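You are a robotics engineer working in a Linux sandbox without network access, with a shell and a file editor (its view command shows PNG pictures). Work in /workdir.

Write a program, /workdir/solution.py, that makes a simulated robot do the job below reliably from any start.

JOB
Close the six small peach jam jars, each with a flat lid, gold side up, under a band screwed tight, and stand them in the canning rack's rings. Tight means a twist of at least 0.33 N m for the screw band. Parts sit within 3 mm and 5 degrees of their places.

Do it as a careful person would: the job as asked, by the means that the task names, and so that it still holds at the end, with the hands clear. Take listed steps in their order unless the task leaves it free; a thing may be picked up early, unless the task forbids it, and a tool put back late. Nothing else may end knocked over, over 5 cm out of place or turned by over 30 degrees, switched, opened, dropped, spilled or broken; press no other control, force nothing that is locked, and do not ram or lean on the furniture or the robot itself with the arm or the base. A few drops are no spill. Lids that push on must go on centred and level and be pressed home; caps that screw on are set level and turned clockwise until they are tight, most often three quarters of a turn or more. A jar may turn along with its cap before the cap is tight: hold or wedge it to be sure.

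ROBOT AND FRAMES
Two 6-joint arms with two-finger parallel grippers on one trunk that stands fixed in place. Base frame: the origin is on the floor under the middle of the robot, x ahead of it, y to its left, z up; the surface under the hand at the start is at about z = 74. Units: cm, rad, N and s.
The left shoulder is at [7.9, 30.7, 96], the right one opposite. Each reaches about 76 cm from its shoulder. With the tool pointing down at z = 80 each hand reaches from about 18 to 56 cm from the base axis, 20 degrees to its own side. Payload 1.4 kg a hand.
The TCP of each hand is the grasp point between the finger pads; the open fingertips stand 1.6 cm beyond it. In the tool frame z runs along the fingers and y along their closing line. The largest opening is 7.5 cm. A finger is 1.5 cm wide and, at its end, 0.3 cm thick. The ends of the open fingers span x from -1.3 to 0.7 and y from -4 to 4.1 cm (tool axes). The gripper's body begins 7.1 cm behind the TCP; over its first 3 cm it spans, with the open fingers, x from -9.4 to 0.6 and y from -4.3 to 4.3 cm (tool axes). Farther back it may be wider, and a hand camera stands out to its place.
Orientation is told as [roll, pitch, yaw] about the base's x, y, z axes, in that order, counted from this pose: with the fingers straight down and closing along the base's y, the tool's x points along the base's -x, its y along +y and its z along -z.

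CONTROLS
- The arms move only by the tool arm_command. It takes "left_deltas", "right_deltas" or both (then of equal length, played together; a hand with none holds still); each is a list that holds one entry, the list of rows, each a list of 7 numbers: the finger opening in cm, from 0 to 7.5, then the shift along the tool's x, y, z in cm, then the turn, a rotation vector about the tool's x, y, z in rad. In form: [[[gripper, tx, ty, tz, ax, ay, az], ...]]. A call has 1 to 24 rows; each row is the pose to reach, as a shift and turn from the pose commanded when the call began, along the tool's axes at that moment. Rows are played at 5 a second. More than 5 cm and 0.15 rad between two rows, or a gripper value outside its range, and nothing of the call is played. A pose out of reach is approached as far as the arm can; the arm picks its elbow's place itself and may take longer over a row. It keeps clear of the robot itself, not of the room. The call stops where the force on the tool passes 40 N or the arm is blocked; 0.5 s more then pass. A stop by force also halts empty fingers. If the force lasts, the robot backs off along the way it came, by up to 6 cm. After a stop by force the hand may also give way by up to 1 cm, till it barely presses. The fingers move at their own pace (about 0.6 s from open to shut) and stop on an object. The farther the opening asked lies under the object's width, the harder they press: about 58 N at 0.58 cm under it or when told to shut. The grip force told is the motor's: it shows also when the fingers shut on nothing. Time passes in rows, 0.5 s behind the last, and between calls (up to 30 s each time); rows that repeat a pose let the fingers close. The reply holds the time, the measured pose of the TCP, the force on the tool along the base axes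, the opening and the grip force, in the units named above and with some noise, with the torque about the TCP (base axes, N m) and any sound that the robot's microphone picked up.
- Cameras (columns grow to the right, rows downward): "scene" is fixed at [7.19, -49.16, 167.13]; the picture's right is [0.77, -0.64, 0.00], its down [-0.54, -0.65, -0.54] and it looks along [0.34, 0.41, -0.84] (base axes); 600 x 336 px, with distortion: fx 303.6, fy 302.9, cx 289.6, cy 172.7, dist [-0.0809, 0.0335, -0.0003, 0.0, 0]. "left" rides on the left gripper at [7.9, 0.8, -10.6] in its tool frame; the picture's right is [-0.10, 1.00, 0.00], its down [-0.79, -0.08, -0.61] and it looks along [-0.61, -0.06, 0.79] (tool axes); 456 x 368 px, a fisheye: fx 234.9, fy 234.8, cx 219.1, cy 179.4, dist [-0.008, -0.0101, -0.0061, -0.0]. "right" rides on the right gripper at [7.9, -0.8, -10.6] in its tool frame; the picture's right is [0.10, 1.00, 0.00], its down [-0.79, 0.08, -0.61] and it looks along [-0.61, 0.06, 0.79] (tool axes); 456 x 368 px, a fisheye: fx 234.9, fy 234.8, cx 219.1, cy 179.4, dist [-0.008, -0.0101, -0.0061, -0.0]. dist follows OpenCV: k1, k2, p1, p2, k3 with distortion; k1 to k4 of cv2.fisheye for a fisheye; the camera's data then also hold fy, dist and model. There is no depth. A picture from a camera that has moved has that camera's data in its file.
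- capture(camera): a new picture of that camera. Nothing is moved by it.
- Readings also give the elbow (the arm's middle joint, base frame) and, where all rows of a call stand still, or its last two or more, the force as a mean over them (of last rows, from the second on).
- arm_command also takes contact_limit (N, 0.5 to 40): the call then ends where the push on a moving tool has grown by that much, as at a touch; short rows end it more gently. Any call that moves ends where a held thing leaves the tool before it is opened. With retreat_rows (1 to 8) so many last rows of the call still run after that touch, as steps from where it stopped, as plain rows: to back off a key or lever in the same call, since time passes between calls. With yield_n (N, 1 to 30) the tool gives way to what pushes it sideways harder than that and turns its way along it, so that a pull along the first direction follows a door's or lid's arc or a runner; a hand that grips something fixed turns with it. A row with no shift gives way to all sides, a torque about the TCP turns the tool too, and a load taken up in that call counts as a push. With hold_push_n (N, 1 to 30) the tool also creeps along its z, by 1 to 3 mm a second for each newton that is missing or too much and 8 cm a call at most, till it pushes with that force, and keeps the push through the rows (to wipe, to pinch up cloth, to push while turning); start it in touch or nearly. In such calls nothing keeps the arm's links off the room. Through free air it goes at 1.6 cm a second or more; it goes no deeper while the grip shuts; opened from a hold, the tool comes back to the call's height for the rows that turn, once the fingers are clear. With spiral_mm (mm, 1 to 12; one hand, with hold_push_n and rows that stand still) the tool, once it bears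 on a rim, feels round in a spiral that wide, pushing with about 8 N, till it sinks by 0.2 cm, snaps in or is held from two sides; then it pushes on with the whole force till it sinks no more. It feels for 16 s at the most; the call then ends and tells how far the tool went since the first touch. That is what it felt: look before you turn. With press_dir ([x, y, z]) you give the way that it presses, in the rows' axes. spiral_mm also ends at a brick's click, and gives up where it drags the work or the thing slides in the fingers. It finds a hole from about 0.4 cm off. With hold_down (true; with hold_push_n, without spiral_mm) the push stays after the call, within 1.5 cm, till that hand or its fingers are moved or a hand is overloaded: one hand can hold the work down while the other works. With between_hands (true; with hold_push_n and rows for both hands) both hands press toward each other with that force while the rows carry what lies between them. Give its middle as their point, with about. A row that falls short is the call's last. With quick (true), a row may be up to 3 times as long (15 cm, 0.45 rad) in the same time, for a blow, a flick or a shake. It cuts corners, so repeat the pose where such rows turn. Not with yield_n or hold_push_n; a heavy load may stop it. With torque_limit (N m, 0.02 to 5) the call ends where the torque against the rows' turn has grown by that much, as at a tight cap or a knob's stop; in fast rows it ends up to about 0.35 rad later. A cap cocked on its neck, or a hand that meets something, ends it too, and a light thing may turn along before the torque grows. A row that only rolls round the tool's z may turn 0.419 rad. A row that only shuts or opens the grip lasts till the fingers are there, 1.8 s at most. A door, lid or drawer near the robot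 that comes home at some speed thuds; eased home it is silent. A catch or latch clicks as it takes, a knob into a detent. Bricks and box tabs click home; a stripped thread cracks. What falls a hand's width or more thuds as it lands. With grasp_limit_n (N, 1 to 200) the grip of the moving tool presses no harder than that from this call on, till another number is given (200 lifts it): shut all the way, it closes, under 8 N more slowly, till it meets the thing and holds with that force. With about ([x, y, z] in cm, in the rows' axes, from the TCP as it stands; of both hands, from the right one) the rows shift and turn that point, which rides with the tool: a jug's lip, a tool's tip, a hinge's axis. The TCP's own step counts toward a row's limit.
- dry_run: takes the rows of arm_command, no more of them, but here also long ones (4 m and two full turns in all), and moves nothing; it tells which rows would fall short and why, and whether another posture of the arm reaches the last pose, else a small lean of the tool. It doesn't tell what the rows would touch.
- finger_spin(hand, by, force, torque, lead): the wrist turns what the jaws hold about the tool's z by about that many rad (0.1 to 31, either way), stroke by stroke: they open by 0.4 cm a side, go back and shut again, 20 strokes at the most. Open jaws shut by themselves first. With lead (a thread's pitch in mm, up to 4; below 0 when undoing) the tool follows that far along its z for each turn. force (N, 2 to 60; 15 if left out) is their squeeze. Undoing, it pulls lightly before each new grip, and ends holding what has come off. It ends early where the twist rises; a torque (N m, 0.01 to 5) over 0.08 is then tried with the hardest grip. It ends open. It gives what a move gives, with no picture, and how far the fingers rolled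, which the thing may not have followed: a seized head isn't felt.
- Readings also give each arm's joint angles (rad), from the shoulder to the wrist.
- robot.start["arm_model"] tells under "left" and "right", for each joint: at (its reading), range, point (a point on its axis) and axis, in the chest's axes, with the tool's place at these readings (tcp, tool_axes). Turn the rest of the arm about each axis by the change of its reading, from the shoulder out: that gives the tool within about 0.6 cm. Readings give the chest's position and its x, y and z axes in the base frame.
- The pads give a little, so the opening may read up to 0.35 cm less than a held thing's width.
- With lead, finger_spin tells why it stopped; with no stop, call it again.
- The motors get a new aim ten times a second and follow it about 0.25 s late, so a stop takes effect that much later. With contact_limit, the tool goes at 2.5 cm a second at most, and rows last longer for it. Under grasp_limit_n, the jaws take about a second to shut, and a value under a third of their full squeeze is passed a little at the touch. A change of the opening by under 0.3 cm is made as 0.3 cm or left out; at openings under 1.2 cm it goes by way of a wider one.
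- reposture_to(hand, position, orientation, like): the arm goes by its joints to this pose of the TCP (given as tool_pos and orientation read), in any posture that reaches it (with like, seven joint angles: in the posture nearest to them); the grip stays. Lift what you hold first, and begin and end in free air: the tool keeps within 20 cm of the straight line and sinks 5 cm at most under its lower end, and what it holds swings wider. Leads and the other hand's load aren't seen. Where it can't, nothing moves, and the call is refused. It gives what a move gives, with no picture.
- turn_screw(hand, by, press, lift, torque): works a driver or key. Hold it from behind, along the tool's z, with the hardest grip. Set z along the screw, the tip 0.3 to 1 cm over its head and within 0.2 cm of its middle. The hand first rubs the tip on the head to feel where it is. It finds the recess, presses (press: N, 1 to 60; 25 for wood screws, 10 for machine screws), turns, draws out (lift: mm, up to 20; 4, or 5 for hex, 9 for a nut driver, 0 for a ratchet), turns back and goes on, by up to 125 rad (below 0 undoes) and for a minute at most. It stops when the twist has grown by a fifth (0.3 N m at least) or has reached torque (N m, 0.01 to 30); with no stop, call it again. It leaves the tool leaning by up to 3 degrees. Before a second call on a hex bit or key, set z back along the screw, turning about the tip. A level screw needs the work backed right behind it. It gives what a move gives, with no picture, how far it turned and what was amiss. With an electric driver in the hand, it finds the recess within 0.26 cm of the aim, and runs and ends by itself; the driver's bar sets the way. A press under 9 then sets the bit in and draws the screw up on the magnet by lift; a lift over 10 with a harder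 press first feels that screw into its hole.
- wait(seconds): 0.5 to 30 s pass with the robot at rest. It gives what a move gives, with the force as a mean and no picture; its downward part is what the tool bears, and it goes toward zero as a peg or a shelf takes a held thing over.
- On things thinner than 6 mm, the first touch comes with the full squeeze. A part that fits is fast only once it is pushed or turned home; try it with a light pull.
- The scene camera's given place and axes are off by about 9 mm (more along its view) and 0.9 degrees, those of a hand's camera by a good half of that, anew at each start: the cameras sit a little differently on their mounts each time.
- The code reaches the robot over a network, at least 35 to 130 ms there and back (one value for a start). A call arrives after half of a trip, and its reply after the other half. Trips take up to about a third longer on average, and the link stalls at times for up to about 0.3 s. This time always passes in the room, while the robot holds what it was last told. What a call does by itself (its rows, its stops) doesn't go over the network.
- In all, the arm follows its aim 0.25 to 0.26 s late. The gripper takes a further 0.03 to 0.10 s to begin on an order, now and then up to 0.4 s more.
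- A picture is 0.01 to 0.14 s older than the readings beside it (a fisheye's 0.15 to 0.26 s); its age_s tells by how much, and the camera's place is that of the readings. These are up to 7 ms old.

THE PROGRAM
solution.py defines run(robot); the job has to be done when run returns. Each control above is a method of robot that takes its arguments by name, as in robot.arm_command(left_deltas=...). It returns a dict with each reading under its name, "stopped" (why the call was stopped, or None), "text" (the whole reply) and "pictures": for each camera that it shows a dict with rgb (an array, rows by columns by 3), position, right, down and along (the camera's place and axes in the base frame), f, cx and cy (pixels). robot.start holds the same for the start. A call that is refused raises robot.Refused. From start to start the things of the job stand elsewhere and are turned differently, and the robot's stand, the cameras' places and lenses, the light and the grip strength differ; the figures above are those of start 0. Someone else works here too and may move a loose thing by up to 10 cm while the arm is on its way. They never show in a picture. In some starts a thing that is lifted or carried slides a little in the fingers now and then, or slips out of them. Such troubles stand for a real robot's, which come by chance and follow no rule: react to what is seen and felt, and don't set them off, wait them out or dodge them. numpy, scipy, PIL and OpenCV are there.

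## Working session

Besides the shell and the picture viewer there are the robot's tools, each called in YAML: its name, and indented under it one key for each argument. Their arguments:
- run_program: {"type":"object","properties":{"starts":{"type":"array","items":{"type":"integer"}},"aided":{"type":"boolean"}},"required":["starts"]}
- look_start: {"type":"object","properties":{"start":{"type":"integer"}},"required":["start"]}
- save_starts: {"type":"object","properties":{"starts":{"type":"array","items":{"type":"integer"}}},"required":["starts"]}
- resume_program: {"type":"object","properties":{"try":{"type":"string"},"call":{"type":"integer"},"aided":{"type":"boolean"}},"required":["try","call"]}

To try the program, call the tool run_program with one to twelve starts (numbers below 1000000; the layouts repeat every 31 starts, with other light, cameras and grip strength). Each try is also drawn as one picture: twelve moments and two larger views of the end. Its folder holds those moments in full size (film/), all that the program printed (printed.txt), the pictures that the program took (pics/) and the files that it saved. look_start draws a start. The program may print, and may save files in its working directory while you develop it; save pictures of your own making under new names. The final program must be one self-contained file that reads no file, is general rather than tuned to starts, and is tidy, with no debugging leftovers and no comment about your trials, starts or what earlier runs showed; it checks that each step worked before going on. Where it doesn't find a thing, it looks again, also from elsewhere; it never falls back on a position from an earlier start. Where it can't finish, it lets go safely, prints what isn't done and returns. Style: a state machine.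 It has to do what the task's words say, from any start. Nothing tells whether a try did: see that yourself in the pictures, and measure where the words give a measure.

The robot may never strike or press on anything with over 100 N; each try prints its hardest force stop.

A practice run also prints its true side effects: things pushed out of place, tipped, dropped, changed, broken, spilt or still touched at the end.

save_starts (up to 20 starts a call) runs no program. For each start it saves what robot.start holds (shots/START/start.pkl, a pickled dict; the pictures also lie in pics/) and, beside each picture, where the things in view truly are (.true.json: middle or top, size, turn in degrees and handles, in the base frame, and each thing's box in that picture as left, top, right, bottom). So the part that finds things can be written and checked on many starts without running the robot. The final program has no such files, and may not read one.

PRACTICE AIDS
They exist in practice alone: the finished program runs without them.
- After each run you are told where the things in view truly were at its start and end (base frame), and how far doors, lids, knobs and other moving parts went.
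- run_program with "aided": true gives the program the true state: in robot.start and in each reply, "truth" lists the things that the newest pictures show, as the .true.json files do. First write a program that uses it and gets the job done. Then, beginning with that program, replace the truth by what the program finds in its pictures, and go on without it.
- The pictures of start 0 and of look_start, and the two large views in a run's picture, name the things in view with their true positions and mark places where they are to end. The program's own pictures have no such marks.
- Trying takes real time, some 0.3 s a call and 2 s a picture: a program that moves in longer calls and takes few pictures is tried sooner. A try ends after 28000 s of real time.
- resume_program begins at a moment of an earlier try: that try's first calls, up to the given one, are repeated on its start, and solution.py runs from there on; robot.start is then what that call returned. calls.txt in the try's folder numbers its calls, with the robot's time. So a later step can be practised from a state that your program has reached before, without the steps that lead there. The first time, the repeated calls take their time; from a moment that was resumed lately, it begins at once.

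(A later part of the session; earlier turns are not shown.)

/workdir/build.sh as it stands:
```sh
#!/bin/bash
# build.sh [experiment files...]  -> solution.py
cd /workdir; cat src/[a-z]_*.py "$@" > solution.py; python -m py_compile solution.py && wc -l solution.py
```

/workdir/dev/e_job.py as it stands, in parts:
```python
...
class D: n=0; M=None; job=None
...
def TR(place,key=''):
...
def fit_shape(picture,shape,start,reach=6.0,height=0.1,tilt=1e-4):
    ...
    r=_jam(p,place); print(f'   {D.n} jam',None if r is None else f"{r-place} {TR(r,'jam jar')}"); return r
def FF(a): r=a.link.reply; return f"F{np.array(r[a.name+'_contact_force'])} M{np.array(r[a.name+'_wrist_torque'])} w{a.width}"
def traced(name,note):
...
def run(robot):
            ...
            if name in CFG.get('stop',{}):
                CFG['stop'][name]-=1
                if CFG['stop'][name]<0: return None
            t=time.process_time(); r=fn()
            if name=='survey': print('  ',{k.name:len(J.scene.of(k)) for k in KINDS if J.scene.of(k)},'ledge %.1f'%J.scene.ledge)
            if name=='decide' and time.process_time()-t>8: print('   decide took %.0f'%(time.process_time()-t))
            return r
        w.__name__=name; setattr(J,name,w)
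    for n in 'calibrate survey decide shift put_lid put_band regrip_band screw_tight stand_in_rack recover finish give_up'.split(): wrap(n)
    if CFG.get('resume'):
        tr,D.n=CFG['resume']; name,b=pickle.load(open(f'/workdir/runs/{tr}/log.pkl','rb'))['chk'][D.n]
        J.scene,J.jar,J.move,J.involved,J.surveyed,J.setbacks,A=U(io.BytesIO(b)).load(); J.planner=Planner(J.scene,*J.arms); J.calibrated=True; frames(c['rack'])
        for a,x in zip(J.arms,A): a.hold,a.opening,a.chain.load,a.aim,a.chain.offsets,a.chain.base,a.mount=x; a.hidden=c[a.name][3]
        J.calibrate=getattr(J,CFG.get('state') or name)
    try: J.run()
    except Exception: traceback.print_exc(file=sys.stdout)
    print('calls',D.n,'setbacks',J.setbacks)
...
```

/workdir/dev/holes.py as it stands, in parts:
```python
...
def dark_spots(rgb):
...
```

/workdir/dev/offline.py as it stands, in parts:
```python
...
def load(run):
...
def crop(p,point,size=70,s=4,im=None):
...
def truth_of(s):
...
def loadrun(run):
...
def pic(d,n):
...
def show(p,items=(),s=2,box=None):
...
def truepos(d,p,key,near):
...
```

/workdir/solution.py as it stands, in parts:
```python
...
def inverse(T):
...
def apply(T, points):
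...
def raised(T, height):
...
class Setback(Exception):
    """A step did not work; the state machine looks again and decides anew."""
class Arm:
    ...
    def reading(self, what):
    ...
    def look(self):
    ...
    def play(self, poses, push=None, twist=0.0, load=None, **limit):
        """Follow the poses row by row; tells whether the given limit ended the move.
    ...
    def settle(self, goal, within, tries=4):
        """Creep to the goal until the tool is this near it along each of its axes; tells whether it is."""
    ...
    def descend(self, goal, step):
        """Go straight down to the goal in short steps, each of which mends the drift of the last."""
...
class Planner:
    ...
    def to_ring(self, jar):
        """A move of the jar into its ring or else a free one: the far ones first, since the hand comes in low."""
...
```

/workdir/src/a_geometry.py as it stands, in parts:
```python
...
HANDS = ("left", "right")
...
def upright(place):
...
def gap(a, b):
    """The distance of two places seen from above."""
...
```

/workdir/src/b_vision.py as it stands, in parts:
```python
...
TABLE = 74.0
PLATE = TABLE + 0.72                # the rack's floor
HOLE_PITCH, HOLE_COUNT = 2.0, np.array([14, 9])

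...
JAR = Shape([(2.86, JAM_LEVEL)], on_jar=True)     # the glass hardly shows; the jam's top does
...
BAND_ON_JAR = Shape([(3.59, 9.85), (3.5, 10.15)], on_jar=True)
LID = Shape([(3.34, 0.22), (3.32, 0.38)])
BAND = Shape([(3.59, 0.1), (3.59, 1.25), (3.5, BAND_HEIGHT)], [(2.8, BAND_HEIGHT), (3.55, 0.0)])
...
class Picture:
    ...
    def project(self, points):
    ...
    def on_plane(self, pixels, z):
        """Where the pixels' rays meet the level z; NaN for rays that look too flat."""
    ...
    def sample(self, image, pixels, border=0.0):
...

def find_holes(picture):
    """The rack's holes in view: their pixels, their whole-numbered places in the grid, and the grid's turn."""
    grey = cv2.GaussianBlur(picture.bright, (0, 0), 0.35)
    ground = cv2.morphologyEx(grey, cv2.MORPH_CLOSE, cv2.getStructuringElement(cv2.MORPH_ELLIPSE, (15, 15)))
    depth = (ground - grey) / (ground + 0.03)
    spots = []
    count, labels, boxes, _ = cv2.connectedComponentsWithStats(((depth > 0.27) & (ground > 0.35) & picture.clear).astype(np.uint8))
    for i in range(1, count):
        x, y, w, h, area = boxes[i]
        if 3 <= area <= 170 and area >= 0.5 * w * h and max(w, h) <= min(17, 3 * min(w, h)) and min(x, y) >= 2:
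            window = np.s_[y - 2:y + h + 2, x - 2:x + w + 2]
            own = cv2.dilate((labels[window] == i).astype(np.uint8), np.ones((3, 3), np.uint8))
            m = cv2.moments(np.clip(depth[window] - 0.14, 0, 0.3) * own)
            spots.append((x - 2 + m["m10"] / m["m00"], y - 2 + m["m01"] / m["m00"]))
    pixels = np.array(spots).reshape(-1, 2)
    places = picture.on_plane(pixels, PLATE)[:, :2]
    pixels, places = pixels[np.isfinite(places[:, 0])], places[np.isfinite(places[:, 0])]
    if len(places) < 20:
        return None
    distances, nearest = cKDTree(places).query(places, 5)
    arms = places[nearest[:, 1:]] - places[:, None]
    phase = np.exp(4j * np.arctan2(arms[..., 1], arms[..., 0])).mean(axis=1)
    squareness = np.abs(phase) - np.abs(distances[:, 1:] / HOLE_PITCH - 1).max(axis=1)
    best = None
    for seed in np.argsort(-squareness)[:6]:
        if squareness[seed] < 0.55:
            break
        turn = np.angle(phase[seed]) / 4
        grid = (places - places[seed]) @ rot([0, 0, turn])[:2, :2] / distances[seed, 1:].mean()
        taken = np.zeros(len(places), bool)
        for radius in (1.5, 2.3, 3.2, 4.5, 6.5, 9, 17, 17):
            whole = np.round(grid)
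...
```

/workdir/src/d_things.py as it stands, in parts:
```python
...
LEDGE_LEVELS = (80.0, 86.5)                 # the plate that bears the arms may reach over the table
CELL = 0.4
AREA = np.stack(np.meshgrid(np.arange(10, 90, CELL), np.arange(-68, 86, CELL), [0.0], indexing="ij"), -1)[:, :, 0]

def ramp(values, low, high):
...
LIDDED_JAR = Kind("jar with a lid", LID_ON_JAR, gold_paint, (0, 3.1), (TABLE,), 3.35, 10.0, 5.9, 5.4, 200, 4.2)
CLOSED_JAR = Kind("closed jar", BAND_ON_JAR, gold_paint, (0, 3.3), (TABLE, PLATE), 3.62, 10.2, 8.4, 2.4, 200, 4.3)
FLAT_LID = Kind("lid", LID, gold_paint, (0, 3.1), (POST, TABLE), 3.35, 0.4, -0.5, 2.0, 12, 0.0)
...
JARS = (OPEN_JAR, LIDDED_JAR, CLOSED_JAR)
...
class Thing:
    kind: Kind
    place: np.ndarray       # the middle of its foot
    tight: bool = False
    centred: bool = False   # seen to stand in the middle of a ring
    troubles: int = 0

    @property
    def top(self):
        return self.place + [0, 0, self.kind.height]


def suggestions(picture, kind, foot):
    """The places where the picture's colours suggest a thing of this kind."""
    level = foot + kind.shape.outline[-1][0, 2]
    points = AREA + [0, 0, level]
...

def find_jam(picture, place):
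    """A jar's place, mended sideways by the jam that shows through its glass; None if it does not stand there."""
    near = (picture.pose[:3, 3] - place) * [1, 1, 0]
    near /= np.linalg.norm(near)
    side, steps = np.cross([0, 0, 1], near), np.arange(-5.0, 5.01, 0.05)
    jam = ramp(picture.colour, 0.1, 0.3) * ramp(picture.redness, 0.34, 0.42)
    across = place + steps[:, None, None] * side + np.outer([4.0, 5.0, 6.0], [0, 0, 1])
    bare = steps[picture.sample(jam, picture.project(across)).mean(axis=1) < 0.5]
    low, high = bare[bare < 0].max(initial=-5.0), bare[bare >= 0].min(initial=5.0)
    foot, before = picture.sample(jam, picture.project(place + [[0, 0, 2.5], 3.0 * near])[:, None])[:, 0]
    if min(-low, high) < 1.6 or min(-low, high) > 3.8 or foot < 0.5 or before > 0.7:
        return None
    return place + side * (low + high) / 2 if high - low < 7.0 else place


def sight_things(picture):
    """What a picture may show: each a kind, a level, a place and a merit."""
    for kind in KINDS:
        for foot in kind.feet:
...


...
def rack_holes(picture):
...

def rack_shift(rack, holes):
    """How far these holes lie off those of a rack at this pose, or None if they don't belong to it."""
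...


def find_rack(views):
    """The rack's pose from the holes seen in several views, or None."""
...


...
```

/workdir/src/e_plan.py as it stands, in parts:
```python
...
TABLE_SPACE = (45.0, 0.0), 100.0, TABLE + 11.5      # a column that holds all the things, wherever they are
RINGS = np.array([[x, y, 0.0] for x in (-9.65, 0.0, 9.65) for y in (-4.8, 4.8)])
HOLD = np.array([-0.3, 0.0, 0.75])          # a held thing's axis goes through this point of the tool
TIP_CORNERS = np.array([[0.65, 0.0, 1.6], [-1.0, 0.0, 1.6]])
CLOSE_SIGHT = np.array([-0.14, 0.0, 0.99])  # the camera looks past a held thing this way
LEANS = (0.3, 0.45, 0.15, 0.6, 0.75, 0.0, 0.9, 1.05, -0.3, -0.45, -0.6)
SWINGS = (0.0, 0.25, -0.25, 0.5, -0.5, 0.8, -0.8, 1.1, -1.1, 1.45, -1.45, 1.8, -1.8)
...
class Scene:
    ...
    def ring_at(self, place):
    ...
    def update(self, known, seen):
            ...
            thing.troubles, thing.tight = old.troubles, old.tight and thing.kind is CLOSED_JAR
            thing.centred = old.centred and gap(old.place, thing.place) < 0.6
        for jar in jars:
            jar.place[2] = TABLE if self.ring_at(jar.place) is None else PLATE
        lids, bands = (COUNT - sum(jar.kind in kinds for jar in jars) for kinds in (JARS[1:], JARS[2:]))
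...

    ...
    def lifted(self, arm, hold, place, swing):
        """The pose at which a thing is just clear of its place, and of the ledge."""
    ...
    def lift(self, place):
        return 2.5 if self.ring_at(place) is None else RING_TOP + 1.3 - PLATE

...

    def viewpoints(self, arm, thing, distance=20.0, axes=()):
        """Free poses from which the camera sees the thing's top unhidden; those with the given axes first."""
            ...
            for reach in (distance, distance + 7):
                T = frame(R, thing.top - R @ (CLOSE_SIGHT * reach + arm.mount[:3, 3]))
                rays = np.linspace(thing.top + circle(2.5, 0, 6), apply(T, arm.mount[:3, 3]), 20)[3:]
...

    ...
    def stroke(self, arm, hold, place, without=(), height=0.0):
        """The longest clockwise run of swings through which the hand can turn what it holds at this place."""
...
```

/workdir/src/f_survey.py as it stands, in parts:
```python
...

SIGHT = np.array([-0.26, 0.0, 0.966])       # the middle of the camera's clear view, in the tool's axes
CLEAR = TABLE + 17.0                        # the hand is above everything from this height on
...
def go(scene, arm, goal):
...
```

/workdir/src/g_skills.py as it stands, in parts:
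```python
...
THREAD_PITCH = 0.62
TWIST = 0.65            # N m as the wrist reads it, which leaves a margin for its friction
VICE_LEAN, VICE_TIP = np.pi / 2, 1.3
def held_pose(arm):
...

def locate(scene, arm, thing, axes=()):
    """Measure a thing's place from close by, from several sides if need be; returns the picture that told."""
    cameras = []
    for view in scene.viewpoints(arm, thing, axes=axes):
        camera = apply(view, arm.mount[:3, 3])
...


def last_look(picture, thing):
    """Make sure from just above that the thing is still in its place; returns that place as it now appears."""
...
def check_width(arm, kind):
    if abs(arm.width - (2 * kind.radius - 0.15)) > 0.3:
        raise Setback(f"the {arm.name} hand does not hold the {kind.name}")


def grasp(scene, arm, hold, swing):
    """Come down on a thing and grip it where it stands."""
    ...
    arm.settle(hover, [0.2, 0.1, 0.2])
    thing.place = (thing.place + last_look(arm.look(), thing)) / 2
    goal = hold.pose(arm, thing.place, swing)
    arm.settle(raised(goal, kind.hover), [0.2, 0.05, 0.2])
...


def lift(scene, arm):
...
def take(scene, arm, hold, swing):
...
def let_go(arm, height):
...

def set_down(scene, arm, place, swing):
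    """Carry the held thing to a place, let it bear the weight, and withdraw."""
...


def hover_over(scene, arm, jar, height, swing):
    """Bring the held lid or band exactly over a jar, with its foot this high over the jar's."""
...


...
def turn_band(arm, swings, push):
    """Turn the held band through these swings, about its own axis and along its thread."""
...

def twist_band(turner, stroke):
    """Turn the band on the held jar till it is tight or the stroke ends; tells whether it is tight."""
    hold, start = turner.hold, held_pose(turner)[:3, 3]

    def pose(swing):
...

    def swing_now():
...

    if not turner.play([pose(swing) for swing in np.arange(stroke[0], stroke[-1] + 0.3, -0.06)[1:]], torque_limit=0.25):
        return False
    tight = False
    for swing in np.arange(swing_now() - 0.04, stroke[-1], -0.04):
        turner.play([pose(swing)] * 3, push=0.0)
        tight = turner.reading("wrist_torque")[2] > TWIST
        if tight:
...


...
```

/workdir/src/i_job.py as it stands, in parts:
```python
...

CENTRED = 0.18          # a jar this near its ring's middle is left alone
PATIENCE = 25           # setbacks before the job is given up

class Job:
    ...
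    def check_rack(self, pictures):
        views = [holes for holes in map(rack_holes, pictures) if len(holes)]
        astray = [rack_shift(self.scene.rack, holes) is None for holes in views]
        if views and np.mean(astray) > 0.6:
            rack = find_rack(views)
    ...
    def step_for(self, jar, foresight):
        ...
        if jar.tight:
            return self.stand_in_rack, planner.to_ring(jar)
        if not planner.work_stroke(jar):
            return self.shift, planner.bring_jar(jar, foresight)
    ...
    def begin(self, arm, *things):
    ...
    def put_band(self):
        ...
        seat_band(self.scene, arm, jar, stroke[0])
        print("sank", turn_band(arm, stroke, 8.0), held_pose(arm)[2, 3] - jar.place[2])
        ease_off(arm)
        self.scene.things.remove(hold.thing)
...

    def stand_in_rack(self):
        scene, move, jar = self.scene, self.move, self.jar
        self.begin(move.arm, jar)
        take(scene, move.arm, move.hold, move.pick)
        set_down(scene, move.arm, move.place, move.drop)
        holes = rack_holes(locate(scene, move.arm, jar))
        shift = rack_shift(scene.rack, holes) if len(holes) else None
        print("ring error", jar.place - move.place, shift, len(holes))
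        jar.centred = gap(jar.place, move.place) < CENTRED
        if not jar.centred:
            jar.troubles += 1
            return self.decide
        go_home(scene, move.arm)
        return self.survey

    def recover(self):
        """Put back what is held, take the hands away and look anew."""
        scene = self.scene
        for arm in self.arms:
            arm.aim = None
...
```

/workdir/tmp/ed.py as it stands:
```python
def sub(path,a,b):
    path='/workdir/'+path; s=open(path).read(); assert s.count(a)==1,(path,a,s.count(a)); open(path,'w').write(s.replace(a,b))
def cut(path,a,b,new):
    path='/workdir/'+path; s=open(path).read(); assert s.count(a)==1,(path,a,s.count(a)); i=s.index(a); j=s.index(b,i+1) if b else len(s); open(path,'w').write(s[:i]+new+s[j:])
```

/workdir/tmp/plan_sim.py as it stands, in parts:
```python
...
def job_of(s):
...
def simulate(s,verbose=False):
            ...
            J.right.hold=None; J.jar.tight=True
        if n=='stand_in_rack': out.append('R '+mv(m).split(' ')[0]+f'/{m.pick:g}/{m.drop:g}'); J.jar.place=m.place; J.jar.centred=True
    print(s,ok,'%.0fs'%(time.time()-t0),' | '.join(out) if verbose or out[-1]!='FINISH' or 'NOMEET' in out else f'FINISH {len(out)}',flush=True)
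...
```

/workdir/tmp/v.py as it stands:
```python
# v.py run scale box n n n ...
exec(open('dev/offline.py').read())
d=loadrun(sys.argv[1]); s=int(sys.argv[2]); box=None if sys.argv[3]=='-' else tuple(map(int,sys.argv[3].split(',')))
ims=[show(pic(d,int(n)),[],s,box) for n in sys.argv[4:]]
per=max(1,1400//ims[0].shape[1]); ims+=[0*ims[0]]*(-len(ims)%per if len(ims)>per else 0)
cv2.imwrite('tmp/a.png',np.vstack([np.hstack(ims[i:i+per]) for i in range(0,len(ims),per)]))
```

View /workdir/tmp/a.png

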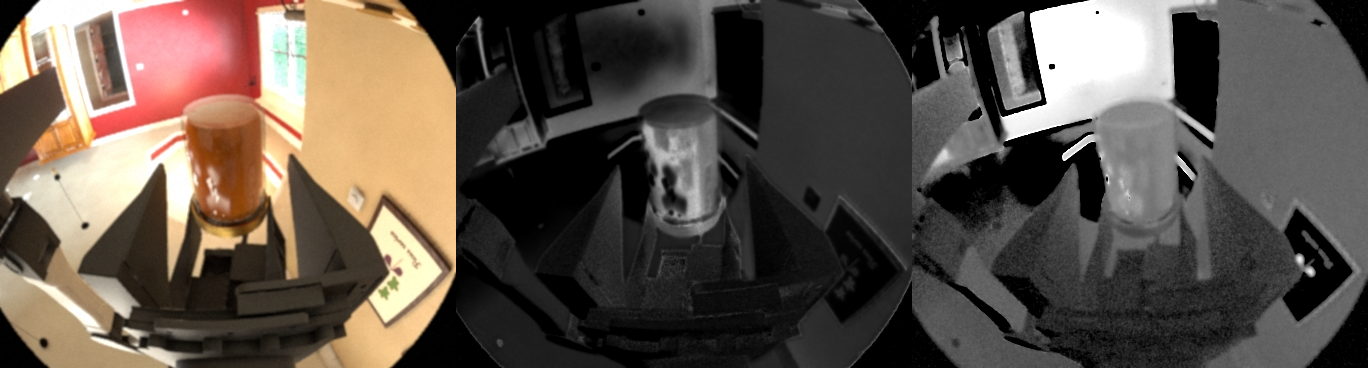

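```bash
cd /workdir && python - <<'E'
exec(open('/workdir/tmp/ed.py').read())
cut('src/d_things.py',"def find_jam","def sight_things",'''def find_jam(picture, place):
    """A jar's place, mended sideways by the jam that shows through its glass; None if it is not about there."""
    side = np.cross([0, 0, 1], picture.pose[:3, 3] - place)
    side /= np.linalg.norm(side)
    steps, shifts = np.arange(-6.0, 6.01, 0.05), np.arange(-1.5, 1.51, 0.05)
    jam = ramp(picture.colour, 0.12, 0.32) * ramp(picture.redness, 0.34, 0.42) * ramp(picture.redness, 0.8, 0.65)
    across = place + steps[:, None, None] * side + np.outer(np.arange(3.0, 6.1, 0.5), [0, 0, 1])
    profile = picture.sample(jam, picture.project(across)).mean(axis=1)
    beyond = np.abs(steps - shifts[:, None]) - 3.1
    flanks = -beyond * np.exp(-(beyond / 0.8) ** 2)
    match = flanks @ profile / np.maximum(flanks, 0).sum(axis=1)
    return place + side * shifts[np.argmax(match)] if match.max() > 0.4 else None


''')
E
cat >> tmp/t37.py <<'E'
d=loadrun('019_start1'); p=pic(d,130); t=truepos(d,p,'jam jar',[34,-26]); print(t,[None if (r:=find_jam(p,t+[*e,0])) is None else (r-t)[:2].round(2).tolist() for e in ((0,0),(0,.5),(0,2),(0,-2),(2,0),(-2,0),(3,0),(-3,0))])
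E
python tmp/t37.py; echo '{"resume":["019_start1",118],"stop":{"survey":0}}' > dev/cfg.json; ./build.sh dev/e_job.py
```

```text
46 [[0.02, 0.05], [-0.16, 0.08], [-0.36, 0.54], [0.77, -0.71], [1.75, -0.71], None, [2.71, -0.85], None]
78 [[-0.08, 0.18], [0.13, 0.23], [0.83, 0.75], None, [1.73, 0.81], [-2.12, 0.22], [2.68, 1.05], None]
80 [[-0.02, 0.04], [0.21, 0.1], [0.84, 0.76], [-0.44, -0.57], [1.67, 0.79], [-2.08, 0.13], [2.69, 0.79], None]
h10 [[0.12, 0.16], [-0.08, 0.38], None, [1.0, -0.88], [1.43, -0.94], None, [2.27, -1.31], None]
h5 [[0.06, 0.08], [-0.17, 0.25], [-0.67, 0.77], [1.0, -0.89], [1.4, -0.98], [-1.6, 0.45], [2.26, -1.3], [-2.33, 0.68]]
[ 34.2 -26.   85.3] [[-0.14, -0.05], [-0.29, 0.41], [-0.85, 1.69], [0.34, -1.91], [0.63, -0.61], [-0.53, 0.28], None, None]
1850 solution.py
```

resume_program:
  try: "019_start1"
  call: 118
  aided: true

```text
start 1: the program ran to its end; ended at 395 s after 113 calls; force stops 0; side effects: none; picture: runs/020_start1/film.png
truly, at the start (base frame, cm): canning rack middle [55.3, 13.9, 75.6], turned -92.0 degrees; small peach jam jar middle [48.9, 67.7, 78.9], turned -177.0 degrees; flat jam lid middle [49.9, -12.9, 76.0], turned -157.0 degrees; small peach jam jar middle [56.4, 49.6, 78.9], turned 75.0 degrees; flat jam lid middle [53.9, -22.1, 76.0], turned -157.0 degrees; small peach jam jar middle [35.6, 18.1, 78.9], turned -60.0 degrees; flat jam lid middle [57.8, -31.3, 76.0], turned -157.0 degrees; small peach jam jar middle [63.6, 64.4, 78.9], turned 80.0 degrees; flat jam lid middle [59.1, -8.9, 76.0], turned -157.0 degrees; small peach jam jar middle [62.0, 37.5, 78.9], turned -158.0 degrees; flat jam lid middle [63.1, -18.1, 76.0], turned -157.0 degrees; small peach jam jar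 middle [52.2, 37.4, 78.9], turned -3.0 degrees; flat jam lid middle [67.0, -27.3, 76.0], turned -157.0 degrees; screw band middle [35.5, -8.3, 74.8], turned 175.0 degrees; screw band middle [35.9, 33.7, 74.8], turned -51.0 degrees; screw band middle [38.0, 2.0, 74.8], turned 16.0 degrees
truly, at the end (base frame, cm): canning rack middle [55.3, 13.9, 75.6], turned -92.0 degrees; small peach jam jar middle [48.9, 67.7, 78.9], turned -177.0 degrees; flat jam lid middle [60.0, 4.2, 84.3], turned 128.0 degrees; small peach jam jar middle [56.4, 49.6, 78.9], turned 75.0 degrees; flat jam lid middle [53.9, -22.1, 76.0], turned -157.0 degrees; small peach jam jar middle [60.0, 4.2, 79.4], turned -169.0 degrees; flat jam lid middle [57.8, -31.3, 76.0], turned -157.0 degrees; small peach jam jar middle [63.6, 64.4, 78.9], turned 80.0 degrees; flat jam lid middle [59.1, -8.9, 76.0], turned -157.0 degrees; small peach jam jar middle [62.0, 37.5, 78.9], turned -158.0 degrees; flat jam lid middle [63.1, -18.1, 76.0], turned -157.0 degrees; small peach jam jar middle [52.2, 37.4, 78.9], turned -3.0 degrees; flat jam lid middle [67.0, -27.3, 76.0], turned -157.0 degrees; screw band middle [35.5, -8.3, 74.8], turned 175.0 degrees; screw band middle [35.9, 33.7, 74.8], turned -51.0 degrees; screw band middle [60.0, 4.2, 83.9], turned 23.0 degrees
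118 SCREW_TIGHT 
   119 lift  [ 39.08 -16.1   75.97] F[ 0.2  0.4 -5.2] M[ 0.04 -0.01  0.02] w7.1
   127 jam [0. 0. 0.] true-est [ 0.1  0.  -0.7] t1
   131 grip_jar_body  F[-0.6  0.1  0.1] M[ 0.04  0.02 -0.08] w6.34
   134 twist_band False [ 34.29 -25.81  85.67] F[ 0.3 -0.3 -4.6] M[ 0.12 -0.19  0.07] w7.1
   145 jam [-0.19 -0.06  0.  ] true-est [ 0.29  0.06 -0.3 ] t1
   152 grip_jar_body  F[-0.1  0.9  0.8] M[ 0.    0.03 -0.01] w6.3
  [153] stopped: stopped in row 3 (right hand): the torque grew by the amount asked; the commanded pose is now the measured one
   158 ease_off  [ 33.38 -26.01  85.58] F[ 0.7 -1.3 -2.6] M[ 0.05 -0.11  0.11] w7.1
   158 twist_band True [ 33.38 -26.01  85.58] F[ 0.7 -1.3 -2.6] M[ 0.05 -0.11  0.11] w7.1
173 STAND_IN_RACK left closed jar [ 39.31 -15.92  74.18] lean 0.60 0.0 > [59.8   4.68 74.72] 0.0
   176 locate BAND_ON_JAR d[-0.26 -0.09  0.  ] s0.84/1.00 true-est [ 0.41  0.09 -0.18] t0
   179 last_loo BAND_ON_JAR d[-0.15  0.31  0.01] s0.42/1.00 true-est [ 0.56 -0.22 -0.19] t0
   186 grasp  [ 38.97 -15.85  74.18] F[ 0.3  1.1 -0.2] M[-0.06  0.02 -0.01] w7.17
   187 lift  [ 38.63 -15.55  75.62] F[ 0.1 -0.8 -5. ] M[ 0.01  0.01 -0.03] w7.17
   203 locate BAND_ON_JAR d[-0.15 -0.   -0.04] s0.87/1.00 true-est [ 0.33  0.18 -0.18] t0
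ring error [-0.19  0.03 -0.04] None 0
203 STAND_IN_RACK left closed jar [59.61  4.71 74.68] lean 0.60 0.0 > [59.8   4.68 74.72] 0.0
   205 locate BAND_ON_JAR d[ 0.02 -0.06 -0.03] s0.93/1.00 true-est [ 0.3   0.24 -0.16] t0
   209 last_loo BAND_ON_JAR d[0.18 0.24 0.  ] s0.63/1.00 true-est [ 0.13  0.   -0.16] t0
   216 grasp  [59.76  4.85 74.66] F[ 0.1  0.  -0.2] M[-0.02  0.    0.02] w7.17
   217 lift  [59.59  4.77 77.55] F[ 0.1 -0.3 -5.6] M[ 0.01  0.04 -0.01] w7.17
   230 locate BAND_ON_JAR d[-0.1  -0.02 -0.04] s0.89/1.00 true-est [ 0.3   0.16 -0.18] t0
ring error [-0.06 -0.05 -0.04] None 0
231 SURVEY 
calls 231 setbacks 0
```

```bash
cd /workdir
cat > tmp/t40.py <<'E'
exec(open('dev/offline.py').read())
d=loadrun('020_start1')
for n,c,kw,r in d['log']:
    if 131<=n<=135 or 152<=n<=160: print(n,len(list(kw.values())[0][0]),'R',r['right_wrist_torque'],r['right_contact_force'],'q6 %.2f'%r['right_joint angles'][6],'L',r['left_wrist_torque'],r['left_contact_force'],r['left_finger_gap'])
Z={}
for s in [0,1,2,3,5,6,8,10,12,14,19]:
    dd,P=load(f'014_start{s}'); rack,M,T=truth_of(s); z={'lid':[],'band':[],'jar':[]}
    for p in P:
        for k,sh in (('lid',LID),('band',BAND),('jar',JAR)):
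            for t in T[k]:
                if gap(p.pose[:3,3],t)<22:
                    f=fit_shape(p,sh,upright(t),5.0,2.0)
                    if f.support>.8 and f.seen>.95: z[k].append(f.place[2]-t[2])
    for k in z: Z.setdefault(k,[]).extend(z[k])
print({k:(len(v),np.percentile(v,[25,50,75]).round(2)) for k,v in Z.items()})
for run in ('016_start1','018_start1','019_start1','020_start1'):
    d=loadrun(run)
    for n,name,who,*_ in d['pics']:
        if who in('locate','grasp'):
            p=pic(d,n); c=p.on_plane(np.array([[219.,70]]),78)[0]
            for k,sh in (('lid',LID),('band',BAND)):
                t=truepos(d,p,k,c)
                if gap(t,c)<9 and t[2]<77:
                    f=fit_shape(p,sh,upright(t),6.0,2.0); print(n,k,f.place-t,'%.2f'%f.support,end=' | ')
E
python tmp/t40.py; python tmp/v.py 020_start1 1 - 203 179 230
```

```text
131 2 R [-0.07, 0.02, 0.05] [-0.3, 0.2, -4.2] q6 -1.79 L [0.04, 0.02, -0.08] [-0.6, 0.1, 0.1] 6.34
132 24 R [-0.01, -0.02, 0.04] [-2.5, -0.1, -5.2] q6 -0.45 L [0.07, 0.05, -0.05] [-0.4, 0.1, 1.0] 6.34
133 24 R [0.12, -0.17, 0.06] [0.8, 0.9, -4.2] q6 0.82 L [-0.13, 0.19, -0.03] [0.2, 1.0, -0.4] 6.34
134 10 R [0.12, -0.19, 0.07] [0.3, -0.3, -4.6] q6 1.39 L [-0.07, 0.18, -0.06] [-0.8, -0.1, -0.7] 6.34
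135 2 R [0.06, -0.01, 0.03] [0.6, 0.4, -3.9] q6 1.39 L [-0.04, 0.02, 0.02] [0.6, 0.5, 0.2] 7.49
152 2 R [0.02, -0.03, 0.03] [0.9, -0.3, -4.0] q6 -1.78 L [0.0, 0.03, -0.01] [-0.1, 0.9, 0.8] 6.3
153 24 R [0.08, -0.1, -0.05] [0.8, -1.0, -2.1] q6 -1.74 L [-0.1, 0.05, 0.01] [-0.4, -0.5, -0.2] 6.3
154 3 R [-0.04, 0.05, 0.17] [-1.6, -1.7, -4.2] q6 -1.73 L [-0.06, -0.01, -0.13] [-0.7, 1.2, 0.5] 6.3
155 3 R [0.05, -0.14, 0.41] [-1.4, -1.3, -4.5] q6 -1.71 L [-0.09, 0.19, -0.39] [0.4, 0.7, -0.5] 6.3
156 3 R [-0.02, -0.12, 0.61] [-1.9, -2.5, -3.7] q6 -1.69 L [-0.13, 0.18, -0.58] [1.3, 1.3, -0.8] 6.3
157 3 R [-0.01, -0.1, 0.84] [-1.5, -2.0, -4.5] q6 -1.67 L [-0.06, 0.19, -0.71] [0.8, 2.5, -1.4] 6.3
158 2 R [0.05, -0.11, 0.11] [0.7, -1.3, -2.6] q6 -1.69 L [-0.16, 0.09, -0.13] [-0.7, 0.9, -0.7] 6.3
159 2 R [-0.03, -0.04, 0.04] [0.7, -0.7, -3.2] q6 -1.69 L [0.03, 0.07, -0.03] [1.0, 0.0, -0.1] 7.49
160 9 R [0.0, -0.07, 0.03] [1.8, -0.5, -3.8] q6 -1.69 L [0.01, 0.05, 0.0] [-0.2, -0.7, 0.2] 7.49
{'lid': (56, array([0.09, 0.25, 0.42])), 'band': (42, array([-0.12,  0.02,  0.08])), 'jar': (52, array([-0.35, -0.21, -0.08]))}
65 lid [-0.08  0.12  0.07] 0.86 | 68 lid [ 0.04 -0.06  0.12] 0.67 | 65 lid [-0.02  0.08  0.03] 0.79 | 68 lid [ 0.07 -0.03  0.24] 0.77 | 85 band [-0.23  0.1   0.21] 0.88 | 87 band [-0.18  0.14  0.12] 0.88 | 93 band [-0.2   0.14  0.04] 0.79 | 87 band [-0.18  0.12  0.11] 0.84 | 93 band [-0.05  0.02 -0.3 ] 0.69 | 
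```

View /workdir/tmp/a.png

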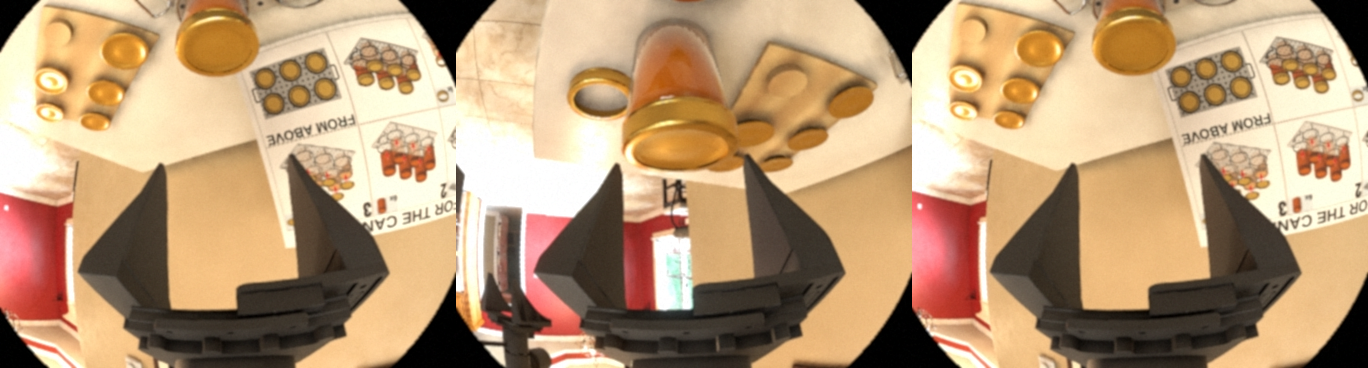

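```bash
cd /workdir && cat > tmp/t41.py <<'E'
exec(open('dev/offline.py').read())
d=loadrun('020_start1'); ims=[]
for n,near in ((176,[39,-16]),(179,[39,-16]),(205,[60,4]),(209,[60,4])):
    p=pic(d,n); t=truepos(d,p,'jam jar',near); f=fit_shape(p,BAND_ON_JAR,upright(t),9,0.03); print(n,t,f.place-t,f.support,p.pose[:3,3]-t)
    im=show(p,[(BAND_ON_JAR,f.place)],3); ims.append(crop(p,t+[0,0,8.5],58,3,im))
cv2.imwrite('tmp/a.png',np.hstack(ims)); print([x for x in p.truth if gap(x['centre'],[60,4])<3 or 'rack' in x['name']])
E
python tmp/t41.py
```

```text
176 [ 39.45 -15.92  74.  ] [-0.28 -0.24  0.  ] 0.8222222222222222 [-8.1  11.07 25.71]
179 [ 39.45 -15.92  74.  ] [-0.05 -0.21  0.  ] 0.38571428571428573 [-7.65 10.69 16.35]
205 [59.94  4.89 74.5 ] [-0.13 -0.32  0.  ] 0.9777777777777777 [-12.48   5.46  25.15]
209 [59.94  4.89 74.5 ] [ 0.19 -0.27 -0.01] 0.5 [-11.93   5.63  16.3 ]
[{'name': 'canning rack', 'centre': [55.3, 13.9, 75.6], 'size': [31.8, 18.4, 3.2], 'yaw': -92.0, 'tilt': 0, 'foot_top_z': [74.0, 77.2]}, {'name': 'flat jam lid', 'centre': [59.8, 4.3, 84.3], 'size': [6.7, 6.7, 0.4], 'yaw': 128.0, 'tilt': 0, 'foot_top_z': [84.1, 84.5]}, {'name': 'small peach jam jar', 'centre': [59.9, 4.3, 79.4], 'size': [6.7, 6.7, 9.8], 'yaw': -169.0, 'tilt': 0, 'foot_top_z': [74.5, 84.3]}, {'name': 'screw band', 'centre': [59.9, 4.3, 83.9], 'size': [7.3, 7.2, 1.6], 'yaw': 23.0, 'tilt': 0, 'foot_top_z': [83.1, 84.7]}]
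```

View /workdir/tmp/a.png

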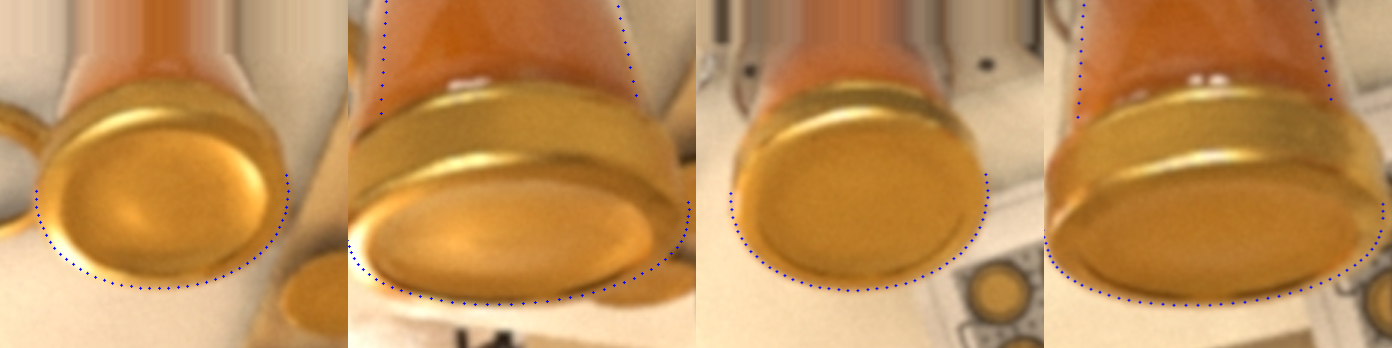

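```bash
cd /workdir && cat > tmp/t42.py <<'E'
exec(open('dev/offline.py').read())
def tri(P,T,out):
    for k,sh,h in (('lid',LID,.3),('band',BAND,.9),('jar',JAR,9.15)):
        for t in T[k]:
            for hand in HANDS:
                A=[];b=[]
                for p in P:
                    if p.name==hand and gap(p.pose[:3,3],t)<32:
                        f=fit_shape(p,sh,upright(t),5.0,0.001)
                        if f.support>.75 and f.seen>.9:
                            r=f.place+[0,0,h]-p.pose[:3,3]; A.append(r[:2]/r[2]); b.append(f.place[:2])
                if len(A)>=3:
                    A=np.array(A)-np.mean(A,0); b=np.array(b)-np.mean(b,0)
                    if (A*A).sum()>.3: out.setdefault(k,[]).append(-(A*b).sum()/(A*A).sum())
out={}
for s in [0,1,2,3,5,6,8,10,12,14,19]:
    dd,P=load(f'014_start{s}'); rack,M,T=truth_of(s); tri(P,T,out)
print({k:(len(v),np.percentile(v,[25,50,75]).round(2)) for k,v in out.items()})
d=loadrun('016_start1'); P=[pic(d,p[0]) for p in d['pics'] if p[2]=='overview']; out={}; tri(P,truth_of(1)[2],out); print({k:np.round(v,2) for k,v in out.items()})
E
python tmp/t42.py
```

```text
{'lid': (14, array([-0.09,  0.04,  0.19])), 'band': (3, array([-0.31, -0.15, -0.14])), 'jar': (8, array([-0.18, -0.06,  0.04]))}
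{'lid': array([0.33]), 'jar': array([-0.33, -0.4 , -0.3 , -0.21])}
```

```bash
cd /workdir && python - <<'E'
exec(open('/workdir/tmp/ed.py').read())
sub('src/b_vision.py',"PLATE = TABLE + 0.72                # the rack's floor\n","RACK_FLOOR, PLATE = TABLE + 0.55, TABLE + 0.72      # where the jars stand, and where the rack's holes appear\n")
sub('src/b_vision.py','''def find_holes(picture):
    """The rack's holes in view: their pixels, their whole-numbered places in the grid, and the grid's turn."""
''','''def dark_spots(picture):
    """Small dark spots on a light ground: their pixels, and their places if they are the rack's holes."""
''')
sub('src/b_vision.py','''    places = picture.on_plane(pixels, PLATE)[:, :2]
    pixels, places = pixels[np.isfinite(places[:, 0])], places[np.isfinite(places[:, 0])]
''','''    places = picture.on_plane(pixels, PLATE)
    return pixels[np.isfinite(places[:, 0])], places[np.isfinite(places[:, 0])]


def find_holes(picture):
    """The rack's holes in view: their pixels, their whole-numbered places in the grid, and the grid's turn."""
    pixels, places = dark_spots(picture)
    places = places[:, :2]
''')
sub('src/d_things.py',"(TABLE, PLATE)","(TABLE, RACK_FLOOR)")
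cut('src/d_things.py',"def rack_shift","def find_rack",'''def hole_errors(rack, places):
    """How far each place lies from the nearest hole of a rack at this pose."""
    cells = apply(inverse(rack), places)[:, :2] / HOLE_PITCH + (HOLE_COUNT - 1) / 2
    return (cells - np.clip(np.round(cells), 0, HOLE_COUNT - 1)) * HOLE_PITCH @ rack[:3, :2].T


def is_astray(rack, holes):
    return len(holes) > 0 and np.mean(np.linalg.norm(hole_errors(rack, holes), axis=1) > 0.7) > 0.15


def rack_shift(picture, rack, near):
    """How far the holes round a place appear from where they belong, or None if too few of them show."""
    places = dark_spots(picture)[1]
    errors = hole_errors(rack, places[np.linalg.norm(places - near, axis=1) < 13.0])
    errors = errors[np.linalg.norm(errors, axis=1) < 0.7]
    if len(errors) < 5:
        return None
    agreeing = errors[np.linalg.norm(errors - np.median(errors, axis=0), axis=1) < 0.2]
    return agreeing.mean(axis=0) if len(agreeing) >= max(5, 0.6 * len(errors)) else None


''')
sub('src/d_things.py',"    centred: bool = False   # seen to stand in the middle of a ring\n","    off: np.ndarray = None  # how far it was seen to stand from the middle of its ring\n")
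sub('src/d_things.py',"        return self.place + [0, 0, self.kind.height]\n",'''        return self.place + [0, 0, self.kind.height]

    @property
    def centred(self):
        return self.off is not None and np.hypot(*self.off[:2]) < CENTRED
''')
sub('src/d_things.py',"CELL = 0.4\n","CENTRED = 0.17                              # a jar this near its ring's middle is left alone\nCELL = 0.4\n")
cut('src/i_job.py',"CENTRED = ","PATIENCE","")
sub('src/e_plan.py',"thing.centred = old.centred and gap(old.place, thing.place) < 0.6","thing.off = old.off if gap(old.place, thing.place) < 0.8 else None")
sub('src/e_plan.py',"is None else PLATE","is None else RACK_FLOOR")
sub('src/e_plan.py',"RING_TOP + 1.3 - PLATE","RING_TOP + 1.3 - RACK_FLOOR")
sub('src/e_plan.py',"[x, y, 0.0] for x in (-9.65","[x, y, RACK_FLOOR - PLATE] for x in (-9.65")
sub('src/e_plan.py',"CLOSE_SIGHT = np.array([-0.14, 0.0, 0.99])  # the camera looks past a held thing this way\n","SIGHT = np.array([-0.26, 0.0, 0.966])       # the middle of the camera's clear view, in the tool's axes,\nSIGHT_PAST = np.array([-0.14, 0.0, 0.99])   # and of its view past a held thing\n")
cut('src/f_survey.py',"SIGHT = np","CLEAR =","")
sub('src/e_plan.py',"(CLOSE_SIGHT * reach + arm.mount[:3, 3])","((SIGHT_PAST if arm.hold else SIGHT) * reach + arm.mount[:3, 3])")
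sub('src/g_skills.py','def locate(scene, arm, thing, axes=()):','def locate(scene, arm, thing, axes=(), distance=20.0):')
sub('src/g_skills.py','scene.viewpoints(arm, thing, axes=axes)','scene.viewpoints(arm, thing, distance, axes)')
sub('src/e_plan.py','def viewpoints(self, arm, thing, distance=20.0, axes=()):','def viewpoints(self, arm, thing, distance, axes):')
sub('src/g_skills.py',"    thing.place = (thing.place + last_look(arm.look(), thing)) / 2\n",'''    shift, across = last_look(arm.look(), thing) - thing.place, hover[:3, 1]
    sideways = across * (shift @ across)
    thing.place = thing.place + sideways + (0.0 if kind in JARS else 0.5) * (shift - sideways)
''')
sub('src/g_skills.py',"- 0.15)) > 0.3:","- 0.2)) > 0.4:")
cut('src/g_skills.py',"def set_down","def hover_over",'''def lower(arm, place, swing):
    """Lower the held thing on to its place, let that bear the weight, and withdraw."""
    hold = arm.hold
    goal = hold.pose(arm, place, swing)
    arm.descend(raised(goal, 0.3), 1.0)
    arm.settle(raised(goal, 0.3), 0.08)
    arm.play([raised(goal, z) for z in (0.15, 0.0, -0.1, -0.15, -0.15)], load=0.0)
    hold.thing.place, hold.thing.off = np.r_[held_pose(arm)[:2, 3], place[2]], None
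    let_go(arm, hold.thing.kind.hover)


def set_down(scene, arm, place, swing):
    hold = arm.hold
    go(scene, arm, scene.lifted(arm, hold, place, swing))
    check_width(arm, hold.thing.kind)
    if scene.ring_at(place) is not None:
        picture = arm.look()
        if is_astray(scene.rack, rack_holes(picture)):
            raise Setback("the rack has moved")
        shift = rack_shift(picture, scene.rack, place)
        place = place if shift is None else place + shift
    arm.settle(raised(hold.pose(arm, place, swing), scene.lift(place) - 0.6), 0.1)
    lower(arm, place, swing)


def nudge(scene, arm, hold, swing, shift):
    """Move a jar a little way where it stands."""
    grasp(scene, arm, hold, swing)
    place = hold.thing.place + shift
    arm.move(raised(hold.pose(arm, place, swing), 1.0), speed=0.5, straight=True, load=hold.thing.kind.weight)
    lower(arm, place, swing)


def measure_in_ring(scene, arm, jar):
    """How far a jar stands off its ring's middle, measured against the holes round it."""
    picture = locate(scene, arm, jar, distance=25.0)
    ring = scene.ring_at(jar.place)
    if ring is None:
        raise Setback("the jar does not stand in a ring")
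    shift = rack_shift(picture, scene.rack, ring)
    return (jar.place - ring - (0.0 if shift is None else shift)) * [1, 1, 0]


''')
sub('src/g_skills.py',"stroke[-1] + 0.3, -0.06","stroke[-1] + 0.15, -0.06")
sub('src/g_skills.py',"def twist_band(turner, stroke):","def twist_band(turner, holder, stroke):")
sub('src/g_skills.py',"twist_band(turner, stroke)\n","twist_band(turner, holder, stroke)\n")
sub('src/g_skills.py','tight = turner.reading("wrist_torque")[2] > TWIST','tight = (turner.reading("wrist_torque")[2] - holder.reading("wrist_torque")[2]) / 2 > TWIST')
sub('src/g_skills.py',"TWIST = 0.65            # N m as the wrist reads it, which leaves a margin for its friction","TWIST = 0.56            # N m as the wrists read it, which leaves a margin for their friction")
sub('src/g_skills.py',"swing_now() - 0.04, stroke[-1], -0.04","swing_now() - 0.04, stroke[-1] - 0.05, -0.03")
cut('src/i_job.py',"    def stand_in_rack","    def recover",'''    def stand_in_rack(self):
        move = self.move
        self.begin(move.arm, self.jar)
        take(self.scene, move.arm, move.hold, move.pick)
        set_down(self.scene, move.arm, move.place, move.drop)
        return self.check_in_ring

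    def centre_in_ring(self):
        move = self.move
        self.begin(move.arm, self.jar)
        nudge(self.scene, move.arm, move.hold, move.pick, -self.jar.off)
        return self.check_in_ring

    def check_in_ring(self):
        self.begin(self.move.arm, self.jar)
        self.jar.off = measure_in_ring(self.scene, self.move.arm, self.jar)
        return self.survey if self.jar.centred else self.decide

''')
sub('src/i_job.py',"            return self.stand_in_rack, planner.to_ring(jar)\n",'''            if self.scene.ring_at(jar.place) is None:
                return self.stand_in_rack, planner.to_ring(jar)
            return self.check_in_ring if jar.off is None else self.centre_in_ring, planner.to_ring(jar)
''')
sub('src/i_job.py','''        astray = [rack_shift(self.scene.rack, holes) is None for holes in views]
        if views and np.mean(astray) > 0.6:''','''        if views and np.mean([is_astray(self.scene.rack, holes) for holes in views]) > 0.6:''')
sub('src/i_job.py','''        print("sank", turn_band(arm, stroke, 8.0), held_pose(arm)[2, 3] - jar.place[2])\n''','''        turn_band(arm, stroke, 8.0)\n''')
sub('dev/e_job.py',"stand_in_rack recover","stand_in_rack centre_in_ring check_in_ring recover")
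sub('dev/e_job.py',"def FF(a)",'''_rs=rack_shift
def rack_shift(p,rack,near):
    r=_rs(p,rack,near); print(f'   {D.n} rack_shift',r); return r
_mr=measure_in_ring
def measure_in_ring(scene,arm,jar):
    r=_mr(scene,arm,jar); print(f'   {D.n} OFF',r,TR(scene.ring_at(jar.place),'jam jar')); return r
def FF(a)''')
sub('tmp/plan_sim.py',"J.jar.centred=True","J.jar.off=np.zeros(3)")
E
echo '{"cache":true}' > dev/cfg.json; ./build.sh dev/e_job.py; cp solution.py tmp/sol_a.py
cat > tmp/prof.py <<'E'
import cProfile,pstats,signal
__name__='x'; exec(open('tmp/plan_sim.py').read())
J,ok=job_of(int(sys.argv[1])); J.surveyed=True
print(J.scene.ledge,J.scene.rack[:3,3],[(t.kind.name[0],t.place[:2].round(0).tolist()) for t in J.scene.things])
def h(*a): raise KeyboardInterrupt
signal.signal(signal.SIGALRM,h); signal.alarm(40); pr=cProfile.Profile()
try: pr.runcall(simulate,int(sys.argv[1]),True)
except KeyboardInterrupt: pass
st=pstats.Stats(pr); st.sort_stats('cumtime').print_stats(14)
E
python tmp/prof.py 13 | cut -c1-420 | grep -v '^$' | head -22
```

```text
1913 solution.py
18.49999999999998 [35.89 11.13 74.72] [('o', [34.0, 56.0]), ('o', [22.0, 27.0]), ('o', [46.0, 47.0]), ('o', [54.0, 61.0]), ('o', [48.0, 31.0]), ('o', [57.0, 42.0]), ('l', [35.0, -8.0]), ('l', [35.0, -18.0]), ('l', [35.0, -28.0]), ('l', [45.0, -8.0]), ('l', [45.0, -18.0]), ('l', [45.0, -28.0]), ('b', [56.0, -17.0]), ('b', [31.0, 38.0]), ('b', [26.0, -18.0]), ('b', [28.0, -38.0]), ('b', [30.0, 67.0])]
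         23295887 function calls (23295878 primitive calls) in 40.000 seconds
   Ordered by: cumulative time
   List reduced from 291 to 14 due to restriction <14>
   ncalls  tottime  percall  cumtime  percall filename:lineno(function)
        1    0.000    0.000   40.000   40.000 <string>:10(simulate)
       14    0.000    0.000   39.675    2.834 /workdir/src/i_job.py:66(decide)
       14    0.000    0.000   39.674    2.834 /workdir/src/i_job.py:87(step_for)
     14/5    0.002    0.000   38.338    7.668 /workdir/src/h_choose.py:31(relay)
        4    0.000    0.000   37.418    9.355 /workdir/src/h_choose.py:56(bring_jar)
      121    0.024    0.000   36.904    0.305 /workdir/src/e_plan.py:220(carry)
       83    0.135    0.002   25.866    0.312 /workdir/src/e_plan.py:164(route)
     1820    0.019    0.000   18.227    0.010 /workdir/src/c_arm.py:121(path)
     4918    0.150    0.000   18.208    0.004 /workdir/src/c_arm.py:80(leg)
    91486    0.045    0.000   16.256    0.000 /workdir/src/c_arm.py:82(<lambda>)
    91486    0.519    0.000   16.211    0.000 /workdir/src/c_arm.py:72(swing)
       10    0.000    0.000   15.685    1.568 /workdir/src/h_choose.py:58(usable)
        6    0.000    0.000   13.895    2.316 /workdir/src/h_choose.py:49(bring_band)
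     2106    0.040    0.000   12.991    0.006 /workdir/src/e_plan.py:148(swings)
```

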